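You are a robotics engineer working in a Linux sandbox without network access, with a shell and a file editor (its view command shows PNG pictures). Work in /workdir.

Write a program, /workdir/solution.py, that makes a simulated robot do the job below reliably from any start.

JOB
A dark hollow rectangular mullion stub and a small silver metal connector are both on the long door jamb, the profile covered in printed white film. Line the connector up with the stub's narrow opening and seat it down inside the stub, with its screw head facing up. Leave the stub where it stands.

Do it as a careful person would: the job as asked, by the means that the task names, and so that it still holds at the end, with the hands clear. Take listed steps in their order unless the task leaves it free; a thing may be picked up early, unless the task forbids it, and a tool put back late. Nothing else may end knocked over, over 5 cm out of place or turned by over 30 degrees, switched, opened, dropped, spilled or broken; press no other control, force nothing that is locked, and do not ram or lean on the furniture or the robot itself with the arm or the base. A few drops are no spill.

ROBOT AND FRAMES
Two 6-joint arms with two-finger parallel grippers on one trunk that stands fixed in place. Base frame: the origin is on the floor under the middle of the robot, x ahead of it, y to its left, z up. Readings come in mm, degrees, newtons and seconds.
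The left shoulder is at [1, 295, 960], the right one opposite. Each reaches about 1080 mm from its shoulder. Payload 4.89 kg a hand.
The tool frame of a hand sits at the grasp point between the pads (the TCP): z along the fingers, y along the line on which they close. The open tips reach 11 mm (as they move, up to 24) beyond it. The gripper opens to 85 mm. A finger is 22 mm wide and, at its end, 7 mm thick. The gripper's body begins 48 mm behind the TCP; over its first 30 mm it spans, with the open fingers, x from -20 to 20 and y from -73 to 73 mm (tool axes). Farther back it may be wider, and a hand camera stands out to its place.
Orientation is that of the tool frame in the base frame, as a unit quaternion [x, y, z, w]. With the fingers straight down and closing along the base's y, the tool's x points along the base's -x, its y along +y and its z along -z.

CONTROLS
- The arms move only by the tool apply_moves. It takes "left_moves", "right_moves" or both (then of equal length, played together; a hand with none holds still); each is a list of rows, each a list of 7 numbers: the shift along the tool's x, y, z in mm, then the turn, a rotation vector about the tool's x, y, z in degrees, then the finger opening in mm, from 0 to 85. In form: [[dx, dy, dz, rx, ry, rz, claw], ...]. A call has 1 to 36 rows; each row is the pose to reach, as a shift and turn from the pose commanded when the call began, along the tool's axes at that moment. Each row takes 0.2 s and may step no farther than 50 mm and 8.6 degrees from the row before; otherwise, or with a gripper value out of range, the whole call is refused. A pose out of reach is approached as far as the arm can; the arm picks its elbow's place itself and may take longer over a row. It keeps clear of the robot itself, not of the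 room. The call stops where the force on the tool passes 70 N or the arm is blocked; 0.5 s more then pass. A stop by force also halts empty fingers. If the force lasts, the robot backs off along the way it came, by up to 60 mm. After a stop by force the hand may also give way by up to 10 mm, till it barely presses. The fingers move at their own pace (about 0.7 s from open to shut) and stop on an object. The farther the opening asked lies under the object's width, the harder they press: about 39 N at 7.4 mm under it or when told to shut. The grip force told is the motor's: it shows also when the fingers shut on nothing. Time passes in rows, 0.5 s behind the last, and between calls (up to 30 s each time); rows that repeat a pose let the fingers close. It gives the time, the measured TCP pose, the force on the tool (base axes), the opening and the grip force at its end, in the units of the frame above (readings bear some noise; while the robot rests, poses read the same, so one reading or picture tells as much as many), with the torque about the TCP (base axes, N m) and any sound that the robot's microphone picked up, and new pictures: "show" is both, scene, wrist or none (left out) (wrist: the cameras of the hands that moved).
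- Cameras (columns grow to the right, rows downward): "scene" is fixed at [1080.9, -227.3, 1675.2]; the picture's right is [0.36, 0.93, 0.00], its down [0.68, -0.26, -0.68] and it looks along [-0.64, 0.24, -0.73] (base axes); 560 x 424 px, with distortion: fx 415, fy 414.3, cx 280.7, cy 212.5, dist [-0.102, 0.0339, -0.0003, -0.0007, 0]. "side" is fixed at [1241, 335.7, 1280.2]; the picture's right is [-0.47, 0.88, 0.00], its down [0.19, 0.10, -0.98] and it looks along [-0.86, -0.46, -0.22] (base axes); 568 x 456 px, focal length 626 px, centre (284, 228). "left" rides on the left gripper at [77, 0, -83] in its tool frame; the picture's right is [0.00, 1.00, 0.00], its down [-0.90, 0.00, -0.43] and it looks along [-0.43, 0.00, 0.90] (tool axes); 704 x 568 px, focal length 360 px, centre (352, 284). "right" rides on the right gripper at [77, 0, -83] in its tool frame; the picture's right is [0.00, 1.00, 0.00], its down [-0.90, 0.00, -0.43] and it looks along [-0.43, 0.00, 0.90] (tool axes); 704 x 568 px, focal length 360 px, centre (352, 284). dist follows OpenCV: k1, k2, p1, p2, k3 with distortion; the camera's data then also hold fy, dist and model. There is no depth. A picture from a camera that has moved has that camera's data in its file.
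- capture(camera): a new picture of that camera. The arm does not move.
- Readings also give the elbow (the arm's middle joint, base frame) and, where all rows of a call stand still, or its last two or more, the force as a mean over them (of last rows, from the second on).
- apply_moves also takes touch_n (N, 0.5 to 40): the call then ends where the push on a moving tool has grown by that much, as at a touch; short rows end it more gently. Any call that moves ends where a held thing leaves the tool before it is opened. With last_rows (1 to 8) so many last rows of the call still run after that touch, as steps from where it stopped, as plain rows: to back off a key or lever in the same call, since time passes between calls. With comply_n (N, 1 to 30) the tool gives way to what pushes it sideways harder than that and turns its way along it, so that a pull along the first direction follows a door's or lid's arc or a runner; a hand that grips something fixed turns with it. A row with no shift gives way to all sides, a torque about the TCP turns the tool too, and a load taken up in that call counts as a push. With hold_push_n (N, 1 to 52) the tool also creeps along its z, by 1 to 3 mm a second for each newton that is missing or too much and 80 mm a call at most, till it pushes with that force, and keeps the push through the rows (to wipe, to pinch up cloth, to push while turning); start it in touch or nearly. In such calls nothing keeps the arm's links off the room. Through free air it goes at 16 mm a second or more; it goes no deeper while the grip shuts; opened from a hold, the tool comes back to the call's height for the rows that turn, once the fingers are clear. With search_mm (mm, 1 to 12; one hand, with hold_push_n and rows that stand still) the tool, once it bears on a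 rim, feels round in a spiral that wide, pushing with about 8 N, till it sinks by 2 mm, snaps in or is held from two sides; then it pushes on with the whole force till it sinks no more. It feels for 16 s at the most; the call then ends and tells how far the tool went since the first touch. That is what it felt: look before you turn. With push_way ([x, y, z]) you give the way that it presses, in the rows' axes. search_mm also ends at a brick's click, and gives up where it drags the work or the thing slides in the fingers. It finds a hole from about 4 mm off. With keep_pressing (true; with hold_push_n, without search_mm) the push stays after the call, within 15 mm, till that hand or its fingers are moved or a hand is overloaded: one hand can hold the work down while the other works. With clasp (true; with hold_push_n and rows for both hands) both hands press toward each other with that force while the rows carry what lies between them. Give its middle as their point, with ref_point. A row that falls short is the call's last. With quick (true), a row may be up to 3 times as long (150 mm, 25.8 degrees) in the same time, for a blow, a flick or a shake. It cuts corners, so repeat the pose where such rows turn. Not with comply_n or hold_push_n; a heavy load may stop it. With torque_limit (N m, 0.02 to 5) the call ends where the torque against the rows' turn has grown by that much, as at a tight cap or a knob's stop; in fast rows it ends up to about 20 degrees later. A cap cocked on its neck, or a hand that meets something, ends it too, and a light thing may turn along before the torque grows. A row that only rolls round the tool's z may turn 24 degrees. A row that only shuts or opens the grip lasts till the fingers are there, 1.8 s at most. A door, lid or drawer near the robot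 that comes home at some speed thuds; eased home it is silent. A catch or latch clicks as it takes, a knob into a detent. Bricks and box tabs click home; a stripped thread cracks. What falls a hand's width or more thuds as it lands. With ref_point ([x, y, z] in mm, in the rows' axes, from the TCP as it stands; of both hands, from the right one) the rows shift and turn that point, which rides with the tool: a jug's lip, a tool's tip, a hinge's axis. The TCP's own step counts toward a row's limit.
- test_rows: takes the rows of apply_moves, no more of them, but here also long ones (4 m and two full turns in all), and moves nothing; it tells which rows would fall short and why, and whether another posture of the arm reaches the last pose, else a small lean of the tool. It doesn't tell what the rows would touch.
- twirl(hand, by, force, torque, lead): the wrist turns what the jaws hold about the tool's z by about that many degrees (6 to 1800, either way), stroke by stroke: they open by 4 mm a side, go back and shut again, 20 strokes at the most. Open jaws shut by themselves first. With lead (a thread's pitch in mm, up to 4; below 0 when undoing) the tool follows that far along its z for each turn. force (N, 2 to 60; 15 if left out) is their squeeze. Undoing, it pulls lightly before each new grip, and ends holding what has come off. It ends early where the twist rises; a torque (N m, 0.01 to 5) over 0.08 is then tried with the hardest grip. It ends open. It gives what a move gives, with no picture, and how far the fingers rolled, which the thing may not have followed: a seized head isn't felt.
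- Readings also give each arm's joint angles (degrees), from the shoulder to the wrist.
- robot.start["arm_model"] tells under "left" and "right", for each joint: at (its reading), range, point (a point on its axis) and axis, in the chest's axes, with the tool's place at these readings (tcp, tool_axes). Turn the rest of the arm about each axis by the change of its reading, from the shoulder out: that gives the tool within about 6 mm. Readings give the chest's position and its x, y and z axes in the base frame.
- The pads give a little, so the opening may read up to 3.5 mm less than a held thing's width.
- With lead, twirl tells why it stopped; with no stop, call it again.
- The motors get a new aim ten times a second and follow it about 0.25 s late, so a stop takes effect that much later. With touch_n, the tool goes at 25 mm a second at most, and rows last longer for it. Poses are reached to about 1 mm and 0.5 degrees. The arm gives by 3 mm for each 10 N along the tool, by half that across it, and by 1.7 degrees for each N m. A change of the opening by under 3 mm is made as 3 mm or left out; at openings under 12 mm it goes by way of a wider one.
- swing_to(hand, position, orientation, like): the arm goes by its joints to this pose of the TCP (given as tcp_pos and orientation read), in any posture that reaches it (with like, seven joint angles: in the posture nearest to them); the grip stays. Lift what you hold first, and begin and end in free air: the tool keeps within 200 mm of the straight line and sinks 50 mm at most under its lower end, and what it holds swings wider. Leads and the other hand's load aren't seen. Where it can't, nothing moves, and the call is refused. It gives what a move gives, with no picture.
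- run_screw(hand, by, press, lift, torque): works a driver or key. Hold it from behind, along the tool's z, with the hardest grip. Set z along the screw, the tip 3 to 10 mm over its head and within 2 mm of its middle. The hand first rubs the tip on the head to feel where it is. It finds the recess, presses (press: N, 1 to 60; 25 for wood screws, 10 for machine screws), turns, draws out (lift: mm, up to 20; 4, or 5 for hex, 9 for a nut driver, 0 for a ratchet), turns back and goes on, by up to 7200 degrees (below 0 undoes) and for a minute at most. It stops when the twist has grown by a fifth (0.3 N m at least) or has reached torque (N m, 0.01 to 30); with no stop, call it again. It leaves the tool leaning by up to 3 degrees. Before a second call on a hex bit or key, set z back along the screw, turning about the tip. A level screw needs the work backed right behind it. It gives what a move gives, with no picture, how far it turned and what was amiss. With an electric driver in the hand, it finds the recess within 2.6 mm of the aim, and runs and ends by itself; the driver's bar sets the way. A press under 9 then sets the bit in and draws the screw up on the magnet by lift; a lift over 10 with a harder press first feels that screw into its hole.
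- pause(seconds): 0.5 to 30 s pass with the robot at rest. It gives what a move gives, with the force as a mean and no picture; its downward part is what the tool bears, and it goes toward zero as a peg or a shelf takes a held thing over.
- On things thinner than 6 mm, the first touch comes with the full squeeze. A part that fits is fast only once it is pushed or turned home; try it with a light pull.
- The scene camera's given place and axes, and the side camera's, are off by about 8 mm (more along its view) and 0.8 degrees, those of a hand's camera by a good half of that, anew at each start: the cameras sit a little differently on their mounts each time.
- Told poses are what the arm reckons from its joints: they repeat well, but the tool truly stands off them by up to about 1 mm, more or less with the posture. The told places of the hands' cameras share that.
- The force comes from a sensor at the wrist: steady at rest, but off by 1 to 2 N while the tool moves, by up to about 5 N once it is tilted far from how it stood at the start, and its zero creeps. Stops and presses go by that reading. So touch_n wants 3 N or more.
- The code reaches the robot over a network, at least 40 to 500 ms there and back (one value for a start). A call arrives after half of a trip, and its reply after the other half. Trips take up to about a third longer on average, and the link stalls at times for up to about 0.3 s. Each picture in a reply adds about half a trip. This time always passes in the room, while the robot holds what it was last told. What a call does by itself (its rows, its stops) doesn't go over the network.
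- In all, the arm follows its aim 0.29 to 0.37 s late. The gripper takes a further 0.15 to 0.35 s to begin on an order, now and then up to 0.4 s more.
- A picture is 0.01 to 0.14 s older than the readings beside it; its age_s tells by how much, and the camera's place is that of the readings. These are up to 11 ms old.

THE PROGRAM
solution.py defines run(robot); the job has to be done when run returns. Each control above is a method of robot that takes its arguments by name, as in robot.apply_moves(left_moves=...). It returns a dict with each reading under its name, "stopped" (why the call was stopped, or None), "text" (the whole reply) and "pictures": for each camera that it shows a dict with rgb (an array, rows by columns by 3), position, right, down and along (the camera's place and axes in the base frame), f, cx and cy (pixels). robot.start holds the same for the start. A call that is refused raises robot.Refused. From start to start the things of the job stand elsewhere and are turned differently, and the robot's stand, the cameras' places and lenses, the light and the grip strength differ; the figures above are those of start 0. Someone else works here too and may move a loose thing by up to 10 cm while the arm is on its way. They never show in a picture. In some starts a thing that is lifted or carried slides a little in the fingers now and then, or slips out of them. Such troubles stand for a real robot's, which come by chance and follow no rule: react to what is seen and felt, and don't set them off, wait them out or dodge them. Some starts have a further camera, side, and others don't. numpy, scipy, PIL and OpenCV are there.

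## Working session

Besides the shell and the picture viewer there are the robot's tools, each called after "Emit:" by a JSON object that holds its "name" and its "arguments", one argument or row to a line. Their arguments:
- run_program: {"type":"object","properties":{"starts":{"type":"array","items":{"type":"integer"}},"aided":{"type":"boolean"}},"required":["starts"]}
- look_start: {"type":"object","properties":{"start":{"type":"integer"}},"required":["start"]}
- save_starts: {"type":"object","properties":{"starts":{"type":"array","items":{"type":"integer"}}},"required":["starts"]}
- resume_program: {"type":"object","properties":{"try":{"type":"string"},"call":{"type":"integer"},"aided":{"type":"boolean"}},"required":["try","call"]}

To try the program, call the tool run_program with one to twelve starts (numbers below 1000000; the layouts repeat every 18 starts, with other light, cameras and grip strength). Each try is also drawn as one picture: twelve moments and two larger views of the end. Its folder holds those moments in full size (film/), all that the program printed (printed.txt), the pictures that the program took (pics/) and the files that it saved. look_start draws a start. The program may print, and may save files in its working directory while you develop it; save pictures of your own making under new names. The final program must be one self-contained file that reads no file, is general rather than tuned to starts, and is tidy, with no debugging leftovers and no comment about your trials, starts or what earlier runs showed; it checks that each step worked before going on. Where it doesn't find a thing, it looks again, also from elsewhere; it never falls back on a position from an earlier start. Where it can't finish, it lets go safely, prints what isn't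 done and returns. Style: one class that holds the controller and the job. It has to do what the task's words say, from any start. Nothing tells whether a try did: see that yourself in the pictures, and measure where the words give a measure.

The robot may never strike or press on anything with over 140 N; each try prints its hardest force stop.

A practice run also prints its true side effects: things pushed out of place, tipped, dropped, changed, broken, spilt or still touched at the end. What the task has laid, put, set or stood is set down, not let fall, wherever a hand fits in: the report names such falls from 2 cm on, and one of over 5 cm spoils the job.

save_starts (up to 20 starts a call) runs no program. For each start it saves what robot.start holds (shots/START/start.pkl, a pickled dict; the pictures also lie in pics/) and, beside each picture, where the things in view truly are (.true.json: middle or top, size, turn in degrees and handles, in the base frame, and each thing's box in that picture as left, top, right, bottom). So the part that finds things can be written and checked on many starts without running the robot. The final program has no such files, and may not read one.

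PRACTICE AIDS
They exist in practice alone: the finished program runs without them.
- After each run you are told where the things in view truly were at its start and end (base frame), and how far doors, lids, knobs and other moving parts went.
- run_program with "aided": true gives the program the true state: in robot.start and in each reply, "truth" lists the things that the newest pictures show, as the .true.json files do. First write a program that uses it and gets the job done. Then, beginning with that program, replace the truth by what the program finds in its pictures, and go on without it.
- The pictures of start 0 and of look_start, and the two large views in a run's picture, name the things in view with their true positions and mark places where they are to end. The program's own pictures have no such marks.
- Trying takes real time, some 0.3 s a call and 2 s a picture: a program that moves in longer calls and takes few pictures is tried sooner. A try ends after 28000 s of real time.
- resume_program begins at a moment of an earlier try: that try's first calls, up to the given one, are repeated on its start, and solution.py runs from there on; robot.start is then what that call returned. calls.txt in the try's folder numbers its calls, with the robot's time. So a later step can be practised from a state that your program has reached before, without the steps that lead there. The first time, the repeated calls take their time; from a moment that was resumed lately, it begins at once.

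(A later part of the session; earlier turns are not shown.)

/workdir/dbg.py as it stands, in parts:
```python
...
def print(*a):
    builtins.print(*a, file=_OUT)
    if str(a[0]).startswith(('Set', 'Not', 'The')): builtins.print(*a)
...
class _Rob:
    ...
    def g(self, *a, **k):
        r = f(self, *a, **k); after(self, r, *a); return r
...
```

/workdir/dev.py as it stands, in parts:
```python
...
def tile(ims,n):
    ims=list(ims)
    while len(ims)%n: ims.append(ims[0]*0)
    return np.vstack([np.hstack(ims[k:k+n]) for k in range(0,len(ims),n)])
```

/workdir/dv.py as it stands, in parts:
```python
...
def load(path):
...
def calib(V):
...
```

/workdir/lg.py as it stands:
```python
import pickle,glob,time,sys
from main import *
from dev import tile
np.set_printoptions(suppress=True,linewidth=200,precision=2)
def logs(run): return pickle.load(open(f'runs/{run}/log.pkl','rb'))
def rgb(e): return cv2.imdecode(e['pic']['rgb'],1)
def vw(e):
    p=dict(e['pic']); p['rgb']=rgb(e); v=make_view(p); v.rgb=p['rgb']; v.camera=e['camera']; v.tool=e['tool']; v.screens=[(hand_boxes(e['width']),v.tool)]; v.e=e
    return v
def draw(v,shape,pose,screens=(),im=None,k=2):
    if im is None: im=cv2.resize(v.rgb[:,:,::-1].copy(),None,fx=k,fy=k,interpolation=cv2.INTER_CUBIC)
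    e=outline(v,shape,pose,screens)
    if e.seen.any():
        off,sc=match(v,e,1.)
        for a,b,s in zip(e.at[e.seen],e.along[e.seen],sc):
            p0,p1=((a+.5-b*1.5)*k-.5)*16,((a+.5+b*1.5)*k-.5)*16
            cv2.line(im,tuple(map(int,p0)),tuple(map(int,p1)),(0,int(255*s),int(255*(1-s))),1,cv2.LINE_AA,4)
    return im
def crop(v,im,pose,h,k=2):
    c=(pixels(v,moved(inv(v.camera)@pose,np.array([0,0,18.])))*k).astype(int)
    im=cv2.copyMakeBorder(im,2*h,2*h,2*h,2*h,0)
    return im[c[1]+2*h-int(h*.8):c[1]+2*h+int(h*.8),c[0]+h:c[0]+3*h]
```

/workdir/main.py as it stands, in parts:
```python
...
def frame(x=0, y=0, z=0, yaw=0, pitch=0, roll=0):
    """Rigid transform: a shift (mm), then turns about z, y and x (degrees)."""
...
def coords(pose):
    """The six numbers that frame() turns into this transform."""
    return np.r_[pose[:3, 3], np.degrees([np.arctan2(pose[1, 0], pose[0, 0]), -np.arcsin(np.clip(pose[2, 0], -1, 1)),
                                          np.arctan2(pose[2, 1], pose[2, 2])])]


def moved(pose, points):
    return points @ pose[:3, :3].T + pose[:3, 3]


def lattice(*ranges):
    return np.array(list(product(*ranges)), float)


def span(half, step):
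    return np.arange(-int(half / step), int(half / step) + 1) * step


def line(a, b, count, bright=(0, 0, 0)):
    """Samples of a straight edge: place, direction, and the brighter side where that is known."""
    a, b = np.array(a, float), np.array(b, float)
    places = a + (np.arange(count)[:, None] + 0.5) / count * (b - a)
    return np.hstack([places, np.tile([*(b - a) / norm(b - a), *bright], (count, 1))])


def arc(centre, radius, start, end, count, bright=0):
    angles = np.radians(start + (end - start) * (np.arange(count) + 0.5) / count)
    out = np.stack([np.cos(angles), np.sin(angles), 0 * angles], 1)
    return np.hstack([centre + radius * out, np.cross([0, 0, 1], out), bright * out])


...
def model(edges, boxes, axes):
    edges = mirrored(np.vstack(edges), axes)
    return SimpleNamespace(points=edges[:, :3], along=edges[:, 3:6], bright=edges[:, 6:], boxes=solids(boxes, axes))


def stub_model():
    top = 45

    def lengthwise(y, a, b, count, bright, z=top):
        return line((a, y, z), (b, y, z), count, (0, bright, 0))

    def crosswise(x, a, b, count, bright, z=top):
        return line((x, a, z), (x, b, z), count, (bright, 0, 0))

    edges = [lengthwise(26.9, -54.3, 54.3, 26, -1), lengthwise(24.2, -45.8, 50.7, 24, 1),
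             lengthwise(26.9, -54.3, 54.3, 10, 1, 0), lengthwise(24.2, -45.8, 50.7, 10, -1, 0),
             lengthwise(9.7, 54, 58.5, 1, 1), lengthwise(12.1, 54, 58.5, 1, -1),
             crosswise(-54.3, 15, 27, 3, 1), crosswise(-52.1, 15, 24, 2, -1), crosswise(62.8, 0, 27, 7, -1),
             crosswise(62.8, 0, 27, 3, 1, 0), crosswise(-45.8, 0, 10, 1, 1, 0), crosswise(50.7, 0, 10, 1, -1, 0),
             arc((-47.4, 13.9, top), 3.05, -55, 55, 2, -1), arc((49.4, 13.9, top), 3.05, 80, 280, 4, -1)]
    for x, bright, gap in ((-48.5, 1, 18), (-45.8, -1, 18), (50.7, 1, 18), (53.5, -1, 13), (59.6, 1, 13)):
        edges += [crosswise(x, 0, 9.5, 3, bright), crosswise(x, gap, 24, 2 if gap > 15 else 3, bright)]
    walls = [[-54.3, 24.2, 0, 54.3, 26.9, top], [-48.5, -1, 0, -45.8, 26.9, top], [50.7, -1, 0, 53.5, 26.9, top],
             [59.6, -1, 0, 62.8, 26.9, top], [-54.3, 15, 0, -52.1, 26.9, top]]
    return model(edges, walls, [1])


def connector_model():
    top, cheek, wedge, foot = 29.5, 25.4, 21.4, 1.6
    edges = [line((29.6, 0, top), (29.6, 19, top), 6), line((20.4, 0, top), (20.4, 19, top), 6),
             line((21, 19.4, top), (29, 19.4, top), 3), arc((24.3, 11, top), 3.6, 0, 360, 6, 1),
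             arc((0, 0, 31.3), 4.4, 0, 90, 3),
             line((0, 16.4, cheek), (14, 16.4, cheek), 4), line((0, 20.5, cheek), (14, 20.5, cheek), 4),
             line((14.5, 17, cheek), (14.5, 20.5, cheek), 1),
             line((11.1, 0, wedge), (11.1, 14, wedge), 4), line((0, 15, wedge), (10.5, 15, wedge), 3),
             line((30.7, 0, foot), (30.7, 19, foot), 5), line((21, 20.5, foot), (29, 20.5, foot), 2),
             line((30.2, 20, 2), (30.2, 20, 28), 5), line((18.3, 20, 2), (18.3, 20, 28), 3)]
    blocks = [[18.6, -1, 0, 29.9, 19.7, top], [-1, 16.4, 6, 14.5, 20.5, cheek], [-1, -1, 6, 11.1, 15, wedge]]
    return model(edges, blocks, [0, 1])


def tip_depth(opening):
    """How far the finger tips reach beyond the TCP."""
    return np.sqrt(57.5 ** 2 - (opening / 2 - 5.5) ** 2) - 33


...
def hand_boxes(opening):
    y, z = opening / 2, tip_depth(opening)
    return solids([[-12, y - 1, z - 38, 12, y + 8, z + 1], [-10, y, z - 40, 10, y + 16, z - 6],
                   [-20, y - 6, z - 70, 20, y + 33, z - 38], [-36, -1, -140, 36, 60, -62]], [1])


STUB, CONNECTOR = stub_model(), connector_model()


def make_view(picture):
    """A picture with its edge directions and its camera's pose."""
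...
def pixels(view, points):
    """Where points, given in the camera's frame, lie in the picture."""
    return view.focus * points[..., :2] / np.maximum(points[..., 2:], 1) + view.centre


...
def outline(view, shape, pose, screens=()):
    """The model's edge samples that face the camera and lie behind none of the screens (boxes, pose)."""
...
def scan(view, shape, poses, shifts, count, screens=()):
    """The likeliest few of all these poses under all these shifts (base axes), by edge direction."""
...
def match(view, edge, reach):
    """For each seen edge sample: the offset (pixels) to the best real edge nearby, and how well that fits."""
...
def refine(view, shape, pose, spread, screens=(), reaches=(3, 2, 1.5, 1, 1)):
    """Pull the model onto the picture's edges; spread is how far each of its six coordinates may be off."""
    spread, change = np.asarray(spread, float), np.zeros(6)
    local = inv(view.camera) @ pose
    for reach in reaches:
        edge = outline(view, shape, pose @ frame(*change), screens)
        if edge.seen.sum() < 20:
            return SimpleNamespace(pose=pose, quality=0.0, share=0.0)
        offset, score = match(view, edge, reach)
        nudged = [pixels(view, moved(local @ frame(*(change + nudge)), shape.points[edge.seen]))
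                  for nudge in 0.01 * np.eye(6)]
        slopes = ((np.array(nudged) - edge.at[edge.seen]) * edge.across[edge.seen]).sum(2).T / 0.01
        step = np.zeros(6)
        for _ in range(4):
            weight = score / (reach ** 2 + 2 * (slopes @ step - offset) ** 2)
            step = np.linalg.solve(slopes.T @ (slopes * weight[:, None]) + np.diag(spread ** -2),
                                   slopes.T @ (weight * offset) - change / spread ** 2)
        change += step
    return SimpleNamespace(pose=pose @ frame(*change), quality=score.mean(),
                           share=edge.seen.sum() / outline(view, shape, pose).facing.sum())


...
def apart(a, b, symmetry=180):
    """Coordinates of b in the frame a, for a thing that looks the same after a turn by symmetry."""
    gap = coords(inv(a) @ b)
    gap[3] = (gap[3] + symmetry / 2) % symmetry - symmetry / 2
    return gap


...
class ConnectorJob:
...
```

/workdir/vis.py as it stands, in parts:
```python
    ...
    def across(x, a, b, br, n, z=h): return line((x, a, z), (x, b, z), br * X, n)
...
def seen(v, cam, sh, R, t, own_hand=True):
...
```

View /workdir/v/a.png

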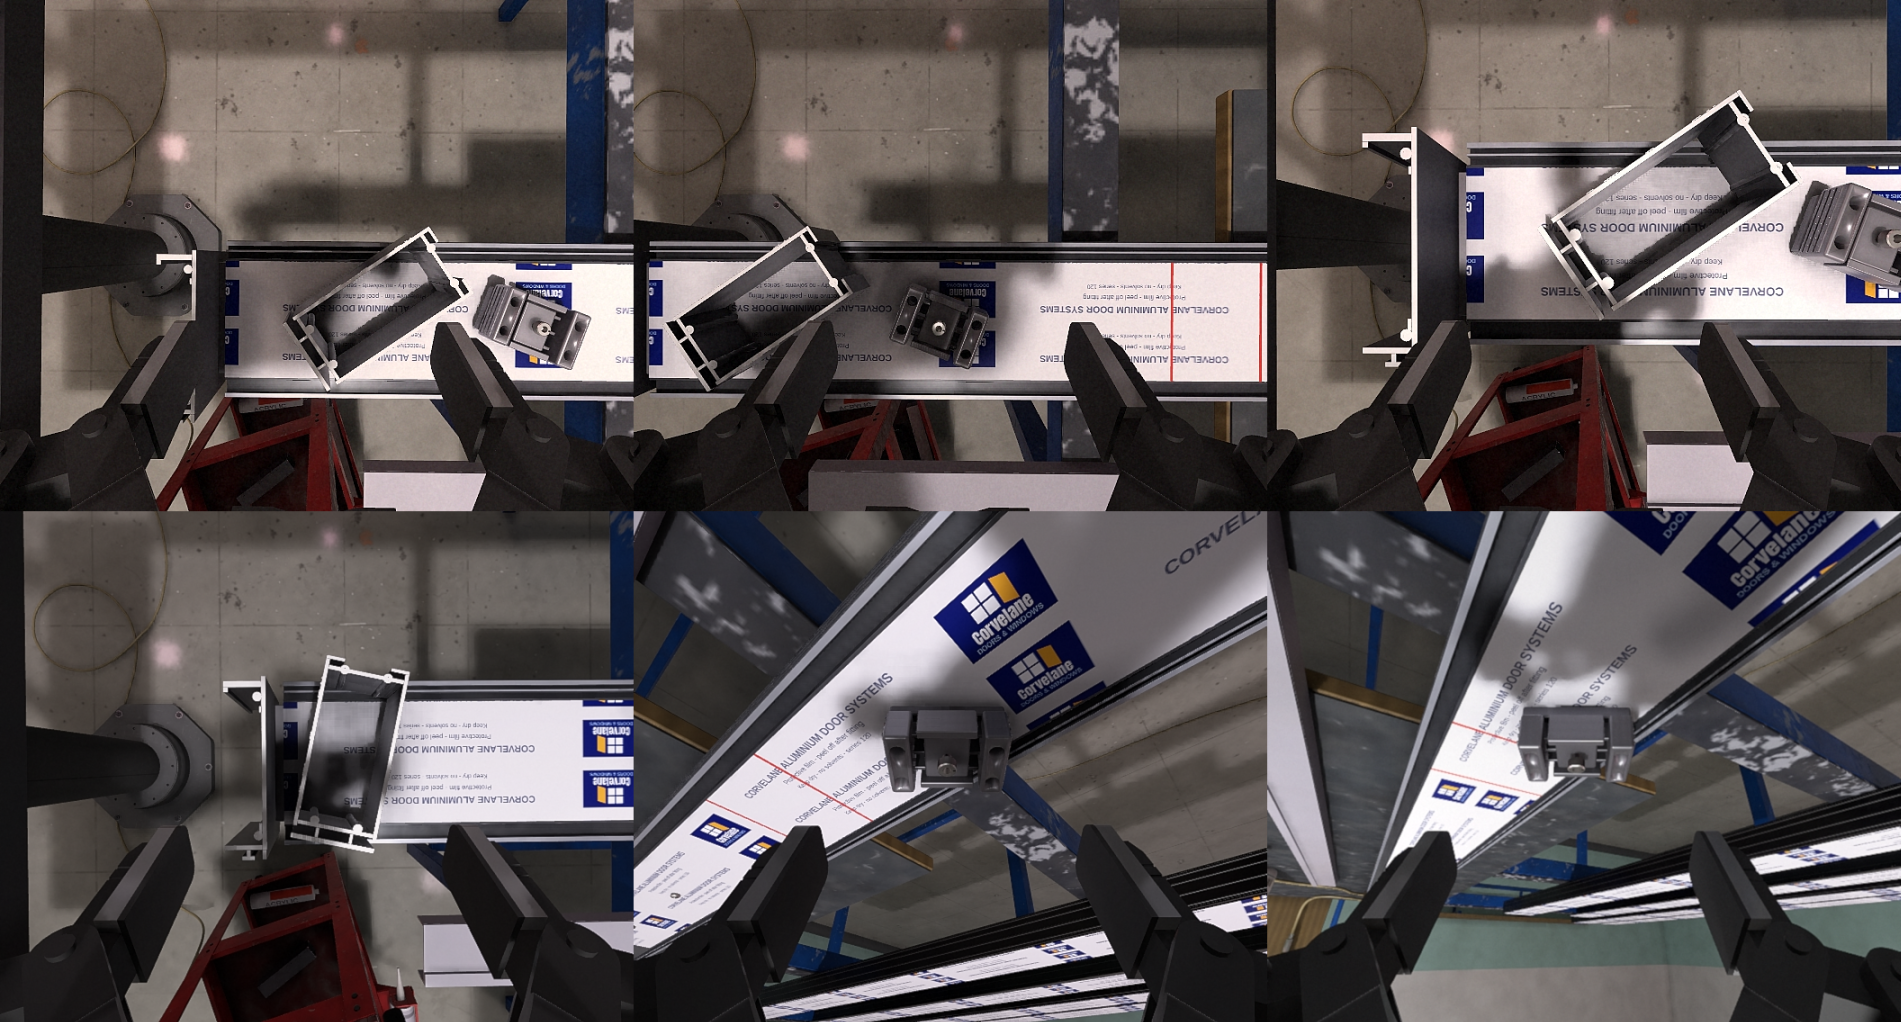

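```bash
cd /workdir; cat > mdata.py <<'E'
from lg import *
import dv
def gather(runs):
    out=[]
    for p in dv.SETS:
        V,S,C,th,st=dv.load(p); dv.calib(V)
        for v in V:
            out.append(dict(run=p,tag=v.tag,rgb=cv2.imencode('.png',v.rgb)[1],camera=v.camera,tool=v.tool,width=v.opening,f=v.focus,c=v.centre,stub=S,conn=C))
    for p in runs:
        L=pickle.load(open(p,'rb')); seen=set()
        for e in L[:24]:
            key=(e['tag'],tuple((e['tool'][:3,3]/8).round()))
            if key in seen: continue
            seen.add(key); t=e['truth']
            out.append(dict(run=p,tag=e['tag'],rgb=e['pic']['rgb'],camera=e['camera'],tool=e['tool'],width=e['width'],f=e['pic']['f'],c=np.array([e['pic']['cx'],e['pic']['cy']],float),stub=t.get('stub'),conn=t.get('conn') if t.get('tilt')==0 else None))
    return out
def light(d):
    rgb=cv2.imdecode(d['rgb'],1)
    v=SimpleNamespace(image=cv2.GaussianBlur(np.sqrt(rgb.astype(np.float32)+8),(0,0),0.8),camera=d['camera'],tool=d['tool'],focus=d['f'],centre=d['c'],rgb=rgb)
    v.screens=[(hand_boxes(d['width']),d['tool'])]
    return v
def full(d):
    v=make_view(dict(rgb=cv2.imdecode(d['rgb'],1),right=[1,0,0],down=[0,1,0],along=[0,0,1],position=[0,0,0],f=d['f'],cx=d['c'][0],cy=d['c'][1]))
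    v.camera=d['camera']; v.tool=d['tool']; v.screens=[(hand_boxes(d['width']),d['tool'])]; v.rgb=cv2.imdecode(d['rgb'],1)
    return v
if __name__=='__main__':
    D=gather(sorted(glob.glob('runs/009_*/log.pkl')+glob.glob('runs/01[0-9]_*/log.pkl')))
    pickle.dump(D,open('mdata.pkl','wb')); print(len(D))
E
python mdata.py
cat > mfit.py <<'E'
from mdata import *
CD=dict(xto=29.8,xti=19.8,yto=19.8,zt=29.6,zte=29.6,xvo=30.2,xvi=18.5,yvo=20.3,yvi=20.3,yb=20.4,zb=8.3,bx=30.5,by=18,bvx=30.3,hx=24.3,hy=11,hr=3.6,hz=29.5,cx=14.5,cyi=16.4,cyo=20.6,cz=25.4,cvx=14.4,cz0=8.3,mx=11.1,my=15,mz=21.4,sr=4.4,sz=31.3,r0=0.9,r1=10,r2=12,rz=16)
def conn(d):
    d=SimpleNamespace(**d)
    E=dict(to=line((d.xto,0,d.zt),(d.xto,19,d.zt),6),ti=line((d.xti,0,d.zt),(d.xti,19,d.zt),6),te=line((20.5,d.yto,d.zte),(29,d.yto,d.zte),3),
      vo=line((d.xvo,d.yvo,10),(d.xvo,d.yvo,28),5),vi=line((d.xvi,d.yvi,10),(d.xvi,d.yvi,28),5),be=line((20,d.yb,d.zb),(29,d.yb,d.zb),2),
      hole=arc((d.hx,d.hy,d.hz),d.hr,0,360,6,1),screw=arc((0,0,d.sz),d.sr,0,90,3),
      ci=line((0,d.cyi,d.cz),(14,d.cyi,d.cz),4),co=line((0,d.cyo,d.cz),(14,d.cyo,d.cz),4),ce=line((d.cx,17,d.cz),(d.cx,20.5,d.cz),1),
      cv=line((d.cvx,d.cyo,10),(d.cvx,d.cyo,24.5),4),cb=line((0,d.cyo,d.cz0),(14,d.cyo,d.cz0),2),
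      wx=line((d.mx,0,d.mz),(d.mx,14,d.mz),4),wy=line((0,d.my,d.mz),(10.5,d.my,d.mz),3),
      bl=line((0,d.by,0.3),(29,d.by,0.3),8),bs=line((d.bx,0,0.3),(d.bx,17,0.3),5),bv=line((d.bvx,d.by,1),(d.bvx,d.by,7),2),
      r0=line((12,d.r0,d.rz),(17.5,d.r0,d.rz),1),r1=line((12,d.r1,d.rz),(17.5,d.r1,d.rz),1),r2=line((12,d.r2,d.rz),(17.5,d.r2,d.rz),1))
    B=[[d.xvi+.3,-1,d.zb,min(d.xvo,d.xto)-.1,min(d.yto,d.yvo)-.1,d.zt],[-1,d.cyi,d.cz0,min(d.cx,d.cvx),d.cyo,d.cz],[-1,-1,6,d.mx,d.my,d.mz],[-1,-1,0.3,min(d.bx,d.bvx),d.by,d.zb+1]]
    m=model(list(E.values()),B,[0,1]); m.names=np.tile(np.concatenate([[k]*len(e) for k,e in E.items()]),4)
    return m
SD=dict(yo=26.9,yi=24.2,x0=-54.3,x1=-52.1,x2=-48.5,x3=-45.8,x4=50.7,x5=53.5,x7=59.6,x8=62.8,pl=-47.4,pr=49.4,py=13.9,r=3.05,rib0=9.7,rib1=12.1,top=45,yob=26.9,yib=24.2)
def stub(d):
    d=SimpleNamespace(**d); top=d.top
    lw=lambda y,a,b,n,br,z=top: line((a,y,z),(b,y,z),n,(0,br,0))
    cw=lambda x,a,b,n,br,z=top: line((x,a,z),(x,b,z),n,(br,0,0))
    E=dict(yo=lw(d.yo,-54.3,54.3,26,-1),yi=lw(d.yi,-45.8,50.7,24,1),yob=lw(d.yob,-54.3,54.3,10,1,0),yib=lw(d.yib,-45.8,50.7,10,-1,0),rib0=lw(d.rib0,54,58.5,1,1),rib1=lw(d.rib1,54,58.5,1,-1),
      x0=cw(d.x0,15,27,3,1),x1=cw(d.x1,15,24,2,-1),x8=cw(d.x8,0,27,7,-1),x8b=cw(d.x8,0,27,3,1,0),x3b=cw(d.x3,0,10,1,1,0),x4b=cw(d.x4,0,10,1,-1,0),pl=arc((d.pl,d.py,top),d.r,-55,55,2,-1),pr=arc((d.pr,d.py,top),d.r,80,280,4,-1))
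    for k,br,gap in (('x2',1,18),('x3',-1,18),('x4',1,18),('x5',-1,13),('x7',1,13)):
        x=getattr(d,k); E[k]=np.vstack([cw(x,0,9.5,3,br),cw(x,gap,24,2 if gap>15 else 3,br)])
    B=[[d.x0,d.yi,0,54.3,d.yo,top],[d.x2,-1,0,d.x3,d.yo,top],[d.x4,-1,0,d.x5,d.yo,top],[d.x7,-1,0,d.x8,d.yo,top],[d.x0,15,0,d.x1,d.yo,top]]
    m=model(list(E.values()),B,[1]); m.names=np.tile(np.concatenate([[k]*len(e) for k,e in E.items()]),2)
    return m
def run(kind,make,dims,D,rounds):
    keys=list(dims); y0=np.array([dims[k] for k in keys],float); y=y0.copy()
    items=[]
    for d in D:
        if d[kind] is None: continue
        c=moved(inv(d['camera'])@d[kind],np.array([0,0,20.])); q=d['f']*c[:2]/c[2]
        if c[2]>300 or c[2]<0 or abs(q[0])>300 or abs(q[1])>220: continue
        items.append([d,np.zeros(6)])
    print(len(items))
    spread=np.array([1.2,1.2,.6,.5,.4,.4])
    for reach in rounds:
        sh=make(dict(zip(keys,y))); dsh=[make(dict(zip(keys,y+0.01*e))).points for e in np.eye(len(y))]
        H=np.eye(len(y))/1.5**2; g=-(y-y0)/1.5**2; stat={}; Q=[]
        for it in items:
            d=it[0]; v=light(d); T=d[kind]; scr=list(v.screens)
            if kind=='conn' and d['stub'] is not None: scr.append((STUB.boxes,d['stub']))
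            if kind=='stub' and d['conn'] is not None: scr.append((CONNECTOR.boxes,d['conn']))
            f=refine(v,sh,T,spread,scr,(3,2,1.5,reach))
            if f.quality<0.3: continue
            ch=coords(inv(T)@f.pose); it[1]=ch
            e=outline(v,sh,f.pose,scr); off,sc=match(v,e,reach); loc=inv(v.camera)@T
            J=lambda P,c: ((pixels(v,moved(loc@frame(*c),P[e.seen]))-e.at[e.seen])*e.across[e.seen]).sum(1)/0.01
            Jp=np.array([J(sh.points,ch+0.01*k) for k in np.eye(6)]).T; Js=np.array([J(P,ch) for P in dsh]).T
            w=sc/(reach**2+2*off**2)*0.3
            A=Jp.T@(Jp*w[:,None])+np.diag(spread**-2); B=Jp.T@(Js*w[:,None]); a=Jp.T@(w*off)-ch/spread**2
            H+=Js.T@(Js*w[:,None])-B.T@np.linalg.solve(A,B); g+=Js.T@(w*off)-B.T@np.linalg.solve(A,a)
            Q.append((f.quality,d['tag']))
            for n,s in zip(sh.names[e.seen],sc): stat.setdefault(n,[]).append(s)
        y+=np.linalg.solve(H,g)*1.3
        print(reach,len(Q),np.mean([q for q,_ in Q]).round(3),np.mean([i[1] for i in items],0),np.std([i[1] for i in items],0),flush=True)
    print({k:round(float(x),2) for k,x in zip(keys,y)})
    print({str(k):(round(np.mean(s),2).item(),len(s)) for k,s in stat.items()})
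    print({t:round(np.mean([q for q,u in Q if u==t]),2).item() for t in set(u for _,u in Q)})
    return dict(zip(keys,y))
if __name__=='__main__':
    D=pickle.load(open('mdata.pkl','rb'))
    if sys.argv[1]=='conn': pickle.dump(run('conn',conn,CD,D,(3,3,2,2,1.5,1.5,1,1,1)),open('cd.pkl','wb'))
    else: pickle.dump(run('stub',stub,SD,D,(1.5,1.5,1,1,1)),open('sd.pkl','wb'))
E
export OMP_NUM_THREADS=1; (python mfit.py stub > s.txt &) ; time python mfit.py conn; cat s.txt
```

```text
344
242
3 239 0.787 [-0.07  0.02  0.05  0.02 -0.01 -0.  ] [0.56 0.65 0.24 0.13 0.08 0.06]
3 239 0.795 [-0.08  0.02  0.02  0.02 -0.01 -0.01] [0.59 0.65 0.25 0.15 0.08 0.06]
2 239 0.75 [-0.09  0.02  0.03  0.03 -0.   -0.02] [0.59 0.67 0.31 0.19 0.12 0.1 ]
2 239 0.753 [-0.09  0.01  0.02  0.03 -0.01 -0.02] [0.59 0.67 0.33 0.19 0.11 0.09]
1.5 239 0.711 [-0.11  0.02  0.02  0.04 -0.01 -0.01] [0.58 0.68 0.37 0.22 0.13 0.11]
1.5 239 0.713 [-0.11  0.02  0.02  0.04 -0.01 -0.01] [0.58 0.68 0.38 0.21 0.12 0.11]
1 237 0.641 [-0.11  0.02  0.02  0.06 -0.   -0.01] [0.57 0.67 0.4  0.23 0.15 0.14]
1 237 0.643 [-0.12  0.02  0.    0.06 -0.01 -0.01] [0.58 0.67 0.38 0.23 0.14 0.14]
1 237 0.645 [-0.11  0.02 -0.01  0.06 -0.01 -0.01] [0.58 0.67 0.38 0.23 0.14 0.14]
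{'xto': 30.13, 'xti': 20.44, 'yto': 19.67, 'zt': 29.22, 'zte': 29.19, 'xvo': 30.42, 'xvi': 18.23, 'yvo': 20.58, 'yvi': 19.97, 'yb': 20.84, 'zb': 8.64, 'bx': 30.85, 'by': 18.0, 'bvx': 30.45, 'hx': 24.48, 'hy': 11.02, 'hr': 3.72, 'hz': 29.46, 'cx': 14.78, 'cyi': 16.39, 'cyo': 20.73, 'cz': 25.02, 'cvx': 15.0, 'cz0': 7.93, 'mx': 11.52, 'my': 15.08, 'mz': 21.33, 'sr': 4.7, 'sz': 31.02, 'r0': 1.12, 'r1': 10.88, 'r2': 10.89, 'rz': 17.96}
{'to': (0.67, 5537), 'ti': (0.65, 5614), 'te': (0.66, 2728), 'vo': (0.47, 2369), 'vi': (0.65, 3077), 'be': (0.58, 865), 'hole': (0.47, 5618), 'screw': (0.64, 2844), 'ci': (0.79, 3713), 'co': (0.76, 3641), 'ce': (0.73, 906), 'cv': (0.58, 2141), 'cb': (0.68, 710), 'wx': (0.69, 3671), 'wy': (0.82, 2308), 'bl': (0.54, 1827), 'bv': (0.37, 635), 'r0': (0.76, 846), 'r1': (0.77, 786), 'r2': (0.77, 786), 'bs': (0.64, 1087)}
{'stub': 0.56, 'pick': 0.61, 'check': 0.68, 'survey': 0.67, 'conn': 0.68, 'line_up': 0.62, 'carry': 0.56, 'look_from': 0.7}
184
1.5 183 0.799 [-1.01 -0.09  0.34  0.07 -0.08  0.01] [0.68 0.72 0.54 0.29 0.14 0.19]
1.5 183 0.81 [ 0.21 -0.03 -0.08  0.06 -0.03 -0.01] [0.61 0.68 0.49 0.3  0.12 0.14]
1 183 0.779 [-0.11 -0.04  0.    0.06 -0.04 -0.01] [0.62 0.68 0.55 0.31 0.12 0.16]
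1 183 0.779 [-0.02 -0.04 -0.    0.06 -0.04 -0.01] [0.62 0.68 0.55 0.31 0.12 0.16]
1 183 0.779 [-0.04 -0.04 -0.    0.06 -0.04 -0.01] [0.62 0.68 0.55 0.31 0.12 0.16]
{'yo': 27.1, 'yi': 24.41, 'x0': -55.93, 'x1': -53.71, 'x2': -50.0, 'x3': -47.3, 'x4': 50.03, 'x5': 52.87, 'x7': 58.96, 'x8': 62.21, 'pl': -48.97, 'pr': 48.71, 'py': 14.03, 'r': 3.07, 'rib0': 9.77, 'rib1': 12.21, 'top': 44.18, 'yob': 27.13, 'yib': 24.43}
{'yo': (0.7, 8593), 'yi': (0.9, 7978), 'yib': (0.31, 2125), 'rib0': (0.94, 338), 'rib1': (0.94, 334), 'x0': (0.72, 987), 'x1': (0.94, 660), 'x8': (0.73, 2283), 'x3b': (0.35, 246), 'pl': (0.92, 661), 'pr': (0.91, 1304), 'x2': (0.81, 1685), 'x3': (0.93, 1682), 'x4': (0.94, 1665), 'x5': (0.9, 1989), 'x7': (0.95, 1987), 'yob': (0.46, 1175), 'x4b': (0.21, 261), 'x8b': (0.38, 131)}
{'conn': 0.75, 'check': 0.79, 'carry': 0.73, 'pick': 0.74, 'look_from': 0.81, 'survey': 0.8, 'stub': 0.77, 'line_up': 0.74}
real	0m42.943s
user	0m42.617s
sys	0m0.196s
```

```bash
cd /workdir; export OMP_NUM_THREADS=1; cat > mfit2.py <<'E'
from mfit import *
D=pickle.load(open('mdata.pkl','rb'))
cd=pickle.load(open('cd.pkl','rb')); cd['r1']=8.7
cd=run('conn',conn,cd,D,(1.2,1.2,1.2,1.2)); pickle.dump(cd,open('cd2.pkl','wb'))
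sh=conn(cd); ims=[]
rng=np.random.default_rng(1)
S=[d for d in D if d['tag'] in('carry','line_up','pick') and d['conn'] is not None]
for i in rng.permutation(len(S))[:12]:
    d=S[i]; v=light(d); f=refine(v,sh,d['conn'],[1.5,1.5,1.5,1,.5,.5],v.screens)
    v.rgb=(255*(v.rgb/255.)**0.6).astype(np.uint8)
    im=crop(v,draw(v,sh,f.pose,v.screens),f.pose,250).copy(); cv2.putText(im,'%.2f'%f.quality,(5,20),0,.7,(0,255,255),2); ims.append(im)
cv2.imwrite('v/a.png',tile(ims,4))
E
python mfit2.py
```

```text
242
1.2 237 0.672 [-0.11  0.01 -0.02  0.06 -0.01 -0.01] [0.57 0.67 0.37 0.23 0.14 0.13]
1.2 238 0.67 [-0.12  0.01 -0.02  0.06 -0.01 -0.01] [0.58 0.67 0.37 0.23 0.14 0.13]
1.2 238 0.67 [-0.11  0.01 -0.02  0.06 -0.01 -0.01] [0.58 0.67 0.37 0.23 0.14 0.13]
1.2 238 0.67 [-0.11  0.01 -0.02  0.06 -0.01 -0.01] [0.57 0.67 0.37 0.23 0.14 0.13]
{'xto': 30.08, 'xti': 20.51, 'yto': 19.58, 'zt': 29.2, 'zte': 29.28, 'xvo': 30.38, 'xvi': 18.21, 'yvo': 20.59, 'yvi': 19.97, 'yb': 20.87, 'zb': 8.76, 'bx': 30.84, 'by': 17.96, 'bvx': 30.43, 'hx': 24.46, 'hy': 11.02, 'hr': 3.72, 'hz': 29.5, 'cx': 14.76, 'cyi': 16.4, 'cyo': 20.72, 'cz': 25.03, 'cvx': 15.0, 'cz0': 7.95, 'mx': 11.48, 'my': 15.09, 'mz': 21.34, 'sr': 4.71, 'sz': 30.99, 'r0': 1.14, 'r1': 8.71, 'r2': 10.86, 'rz': 18.06}
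{'to': (0.71, 5562), 'ti': (0.7, 5638), 'te': (0.72, 2741), 'vo': (0.51, 2405), 'vi': (0.67, 3100), 'be': (0.61, 888), 'hole': (0.5, 5642), 'screw': (0.68, 2856), 'ci': (0.82, 3729), 'co': (0.79, 3657), 'ce': (0.75, 910), 'cv': (0.61, 2172), 'cb': (0.71, 714), 'wx': (0.73, 3695), 'wy': (0.83, 2315), 'bl': (0.57, 1841), 'bv': (0.4, 646), 'r0': (0.79, 852), 'r1': (0.18, 817), 'r2': (0.78, 793), 'bs': (0.66, 1116)}
{'pick': 0.64, 'stub': 0.58, 'carry': 0.59, 'look_from': 0.73, 'survey': 0.7, 'line_up': 0.63, 'check': 0.7, 'conn': 0.71}
```

View /workdir/v/a.png

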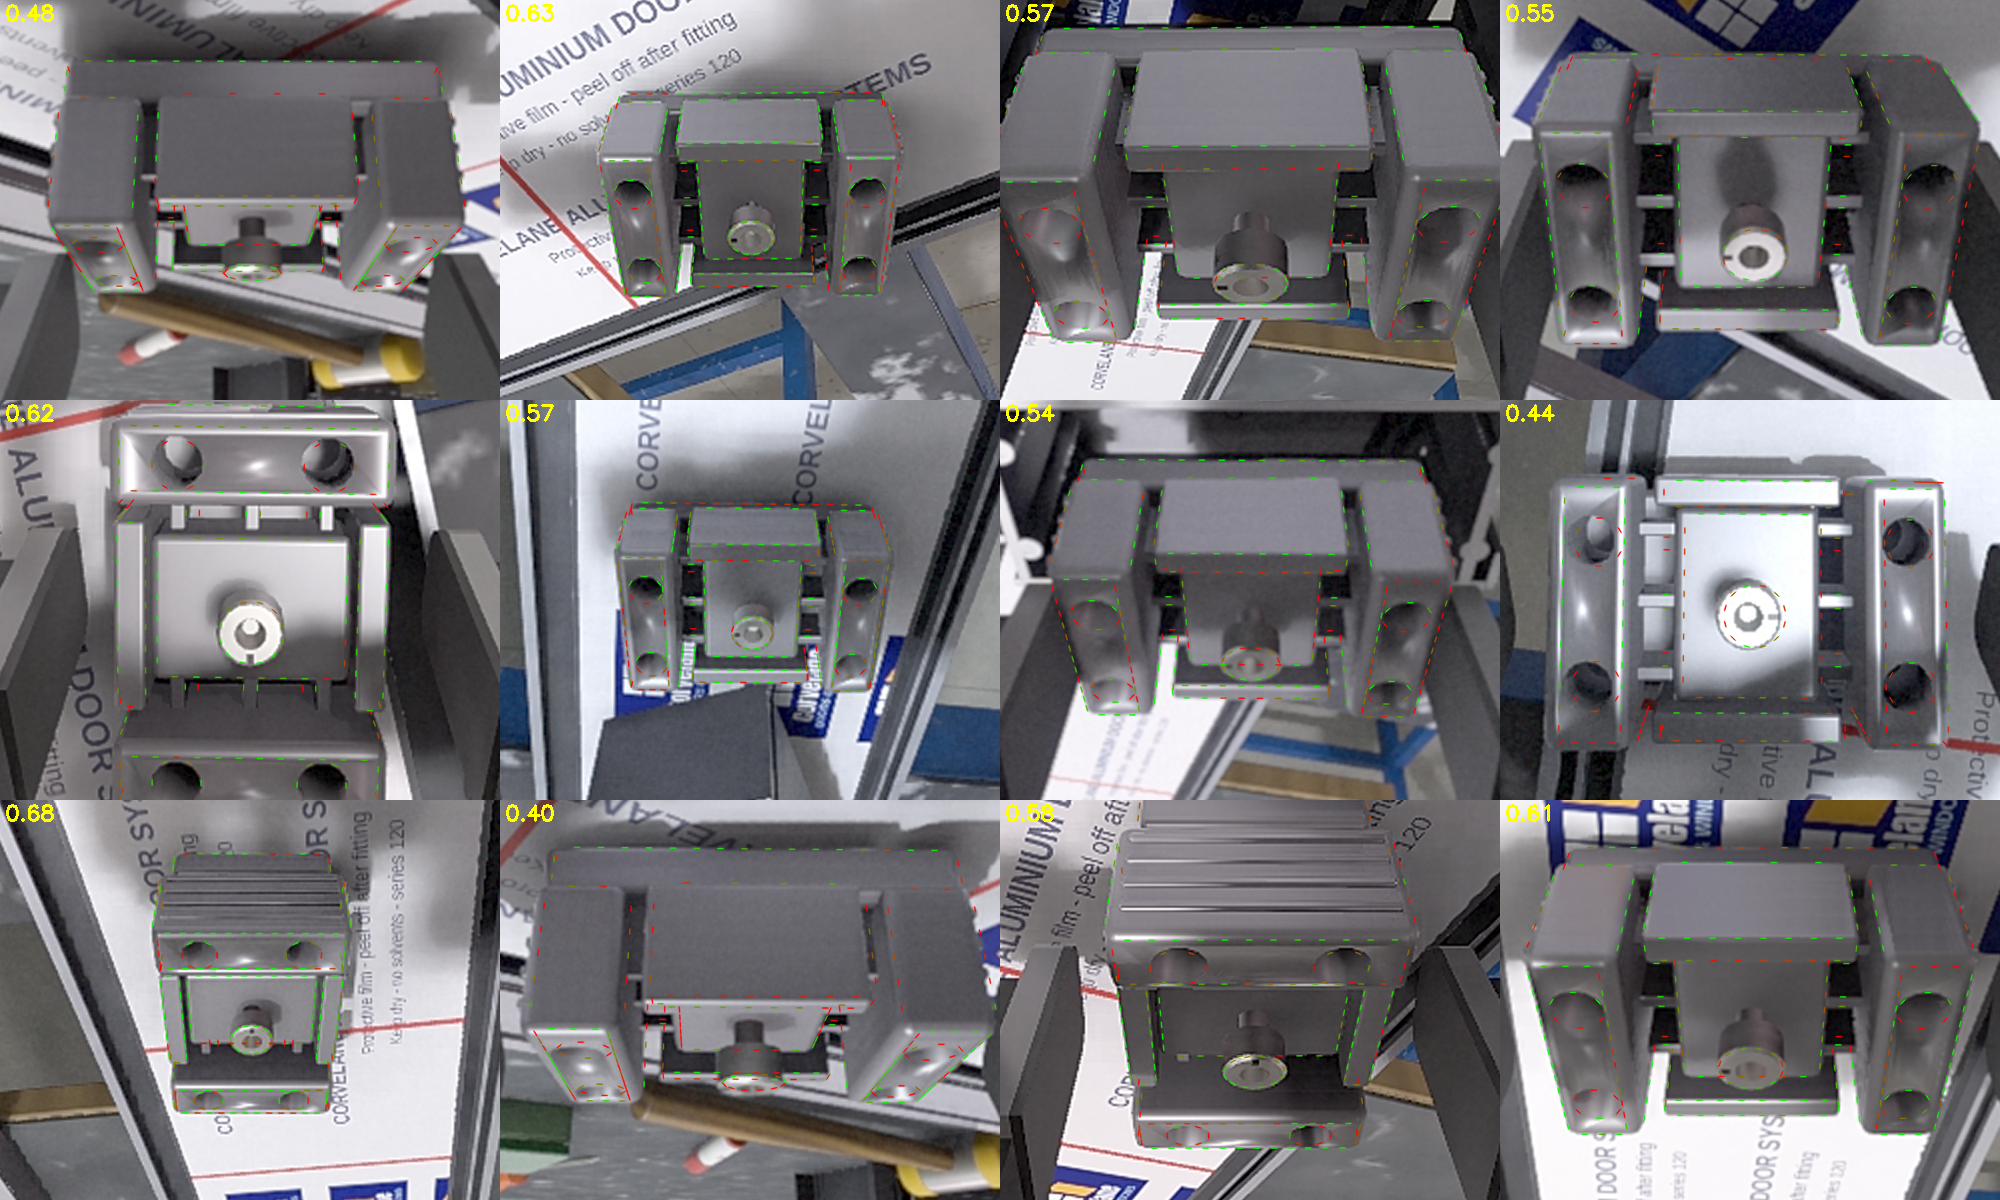

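```bash
cd /workdir; python - <<'E'
import re
s=open('main.py').read()
a=s.index('def stub_model'); b=s.index('def tip_depth')
s=s[:a]+'''def stub_model():
    """Origin at the foot of the bore, x along it toward the T-shaped end."""
    top = 44.2

    def lengthwise(y, a, b, count, bright, z=top):
        return line((a, y, z), (b, y, z), count, (0, bright, 0))

    def crosswise(x, a, b, count, bright, z=top):
        return line((x, a, z), (x, b, z), count, (bright, 0, 0))

    edges = [lengthwise(27.1, -55, 53, 26, -1), lengthwise(24.4, -47, 50, 24, 1),
             lengthwise(27.1, -55, 53, 10, 1, 0), lengthwise(24.4, -47, 50, 5, -1, 0),
             lengthwise(9.8, 53.5, 58.5, 1, 1), lengthwise(12.2, 53.5, 58.5, 1, -1),
             crosswise(-55.9, 15, 27, 3, 1), crosswise(-53.7, 15, 24, 2, -1),
             crosswise(62.2, 0, 27, 7, -1), crosswise(62.2, 0, 27, 3, 1, 0),
             arc((-49, 14, top), 3.07, -55, 55, 2, -1), arc((48.7, 14, top), 3.07, 80, 280, 4, -1)]
    for x, bright, resume in ((-50, 1, 18), (-47.3, -1, 18), (50, 1, 18), (52.9, -1, 13), (59, 1, 13)):
        edges += [crosswise(x, 0, 9.5, 3, bright), crosswise(x, resume, 24, (29 - resume) // 5, bright)]
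    walls = [[-55.9, 24.4, 0, 53.5, 27.1, top], [-50, -1, 0, -47.3, 27.1, top], [50, -1, 0, 52.9, 27.1, top],
             [59, -1, 0, 62.2, 27.1, top], [-55.9, 15, 0, -53.7, 27.1, top]]
    return model(edges, walls, [1])


def connector_model():
    """Origin at the middle of the foot, x along it, z toward the screw head."""
    top, cheek, wedge, rib, plate = 29.2, 25, 21.3, 18.1, 8.7
    end_block = [line((30.1, 0, top), (30.1, 19, top), 6), line((20.5, 0, top), (20.5, 19, top), 6),
                 line((20.5, 19.6, top), (29, 19.6, top), 3), line((20, 20.9, plate), (29, 20.9, plate), 2),
                 line((30.4, 20.6, 10), (30.4, 20.6, 28), 5), line((18.2, 20, 10), (18.2, 20, 28), 5),
                 arc((24.5, 11, 29.5), 3.7, 0, 360, 6, 1)]
    side = [line((0, 16.4, cheek), (14, 16.4, cheek), 4), line((0, 20.7, cheek), (14, 20.7, cheek), 4),
            line((14.8, 17, cheek), (14.8, 20.5, cheek), 1), line((15, 20.7, 10), (15, 20.7, 24.5), 4),
            line((0, 20.7, 8), (14, 20.7, 8), 2)]
    middle = [line((11.5, 0, wedge), (11.5, 14, wedge), 4), line((0, 15.1, wedge), (10.5, 15.1, wedge), 3),
              arc((0, 0, 31), 4.7, 0, 90, 3), *(line((12, y, rib), (17.5, y, rib), 1) for y in (1.1, 10.9, 13.1))]
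    foot = [line((0, 18, 0.3), (29, 18, 0.3), 8), line((30.8, 0, 0.3), (30.8, 17, 0.3), 5),
            line((30.4, 18, 1), (30.4, 18, 7), 2)]
    blocks = [[18.5, -1, plate, 30, 19.5, top], [-1, 16.4, 8, 14.8, 20.7, cheek], [-1, -1, 6, 11.5, 15.1, wedge],
              [-1, -1, 0.3, 30.4, 18, plate + 1]]
    return model(end_block + side + middle + foot, blocks, [0, 1])


'''+s[b:]
s=s.replace('''    for reach in reaches:
        edge''','''    for reach in np.multiply(reaches, np.clip(NEAR / norm(local[:3, 3]), 1, 2)):
        edge''').replace("STUB, CONNECTOR = stub_model(), connector_model()","STUB, CONNECTOR = stub_model(), connector_model()\nNEAR = 200")
open('main.py','w').write(s)
E
cat > ev1.py <<'E'
from mdata import *
import main
D=pickle.load(open('mdata.pkl','rb')); rng=np.random.default_rng(0)
class R: start={}
J=ConnectorJob(R)
res={}
for d in D:
    if d['conn'] is None or d['tag'] in('stub',): continue
    c=moved(inv(d['camera'])@d['conn'],np.array([0,0,20.])); q=d['f']*c[:2]/c[2]
    if c[2]>330 or c[2]<0 or abs(q[0])>300 or abs(q[1])>220: continue
    v=full(d); T=d['conn']; scr=v.screens+([(STUB.boxes,d['stub'])] if d['stub'] is not None else [])
    def tr(P):
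        hits=scan(v,CONNECTOR,[P@frame(yaw=y) for y in span(6,2)],lattice(span(12,1),span(12,1),span(4,2)),4,scr)
        return max((refine(v,CONNECTOR,p,[4,4,4,4,.5,.5],scr) for _,p in hits),key=lambda f:f.quality,default=SimpleNamespace(quality=0,pose=P))
    f=tr(T@frame(*rng.normal(0,[3,3,1.5,2])))
    a=rng.uniform(0,6.28); g=tr(T@frame(28*np.cos(a),28*np.sin(a),0,rng.choice([0,0,30,90])))
    key=d['tag']+(' near' if c[2]<150 else '')
    res.setdefault(key,[]).append([f.quality,g.quality,*apart(T,f.pose)[:4]])
    if f.quality<0.5 or norm(apart(T,f.pose)[:3])>4: print(d['run'],d['tag'],round(c[2]),np.array(res[key][-1]))
for k,r in res.items():
    r=np.array(r); print(k,len(r),'q',np.percentile(r[:,0],[0,10,50]),'false',np.percentile(r[:,1],[50,90,100]),'err',r[:,2:].mean(0),r[:,2:].std(0))
E
export OMP_NUM_THREADS=1; time python ev1.py
```

```text
runs/008_start7/log.pkl conn 185 [ 0.78  0.11  0.79  0.51 -4.68 -0.33]
runs/008_start7/log.pkl conn 170 [ 0.76  0.17  1.04 -0.21 -4.6  -0.43]
survey 36 q [0.59 0.63 0.7 ] false [0.23 0.29 0.37] err [-0.13  0.14 -0.05  0.04] [0.59 0.84 1.27 0.37]
conn 70 q [0.58 0.65 0.72] false [0.22 0.29 0.37] err [-0.05  0.03 -0.88  0.16] [0.69 0.63 1.14 0.33]
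conn near 2 q [0.72 0.72 0.73] false [0.15 0.17 0.17] err [-0.3  -0.87  0.45  0.39] [0.3  0.1  0.24 0.24]
look_from 19 q [0.65 0.68 0.73] false [0.26 0.33 0.43] err [ 0.21  0.01  0.14 -0.12] [0.7  0.7  1.   0.52]
pick 27 q [0.57 0.58 0.65] false [0.2  0.29 0.29] err [-0.28  0.27 -0.09  0.14] [0.74 0.68 0.94 0.37]
pick near 23 q [0.59 0.62 0.66] false [0.22 0.3  0.36] err [-0.18  0.21 -0.03  0.16] [0.79 0.58 0.93 0.33]
carry near 21 q [0.56 0.58 0.67] false [0.2  0.28 0.3 ] err [-0.06  0.18 -0.01  0.14] [0.93 0.53 0.86 0.36]
line_up near 15 q [0.58 0.61 0.69] false [0.26 0.33 0.34] err [-0.27 -0.07  0.22  0.06] [0.39 0.83 0.41 0.36]
check 11 q [0.6  0.6  0.69] false [0.25 0.32 0.37] err [-0.18 -0.31 -0.06 -0.02] [0.35 1.07 0.87 0.39]
real	0m36.106s
user	0m39.024s
sys	0m1.454s
```

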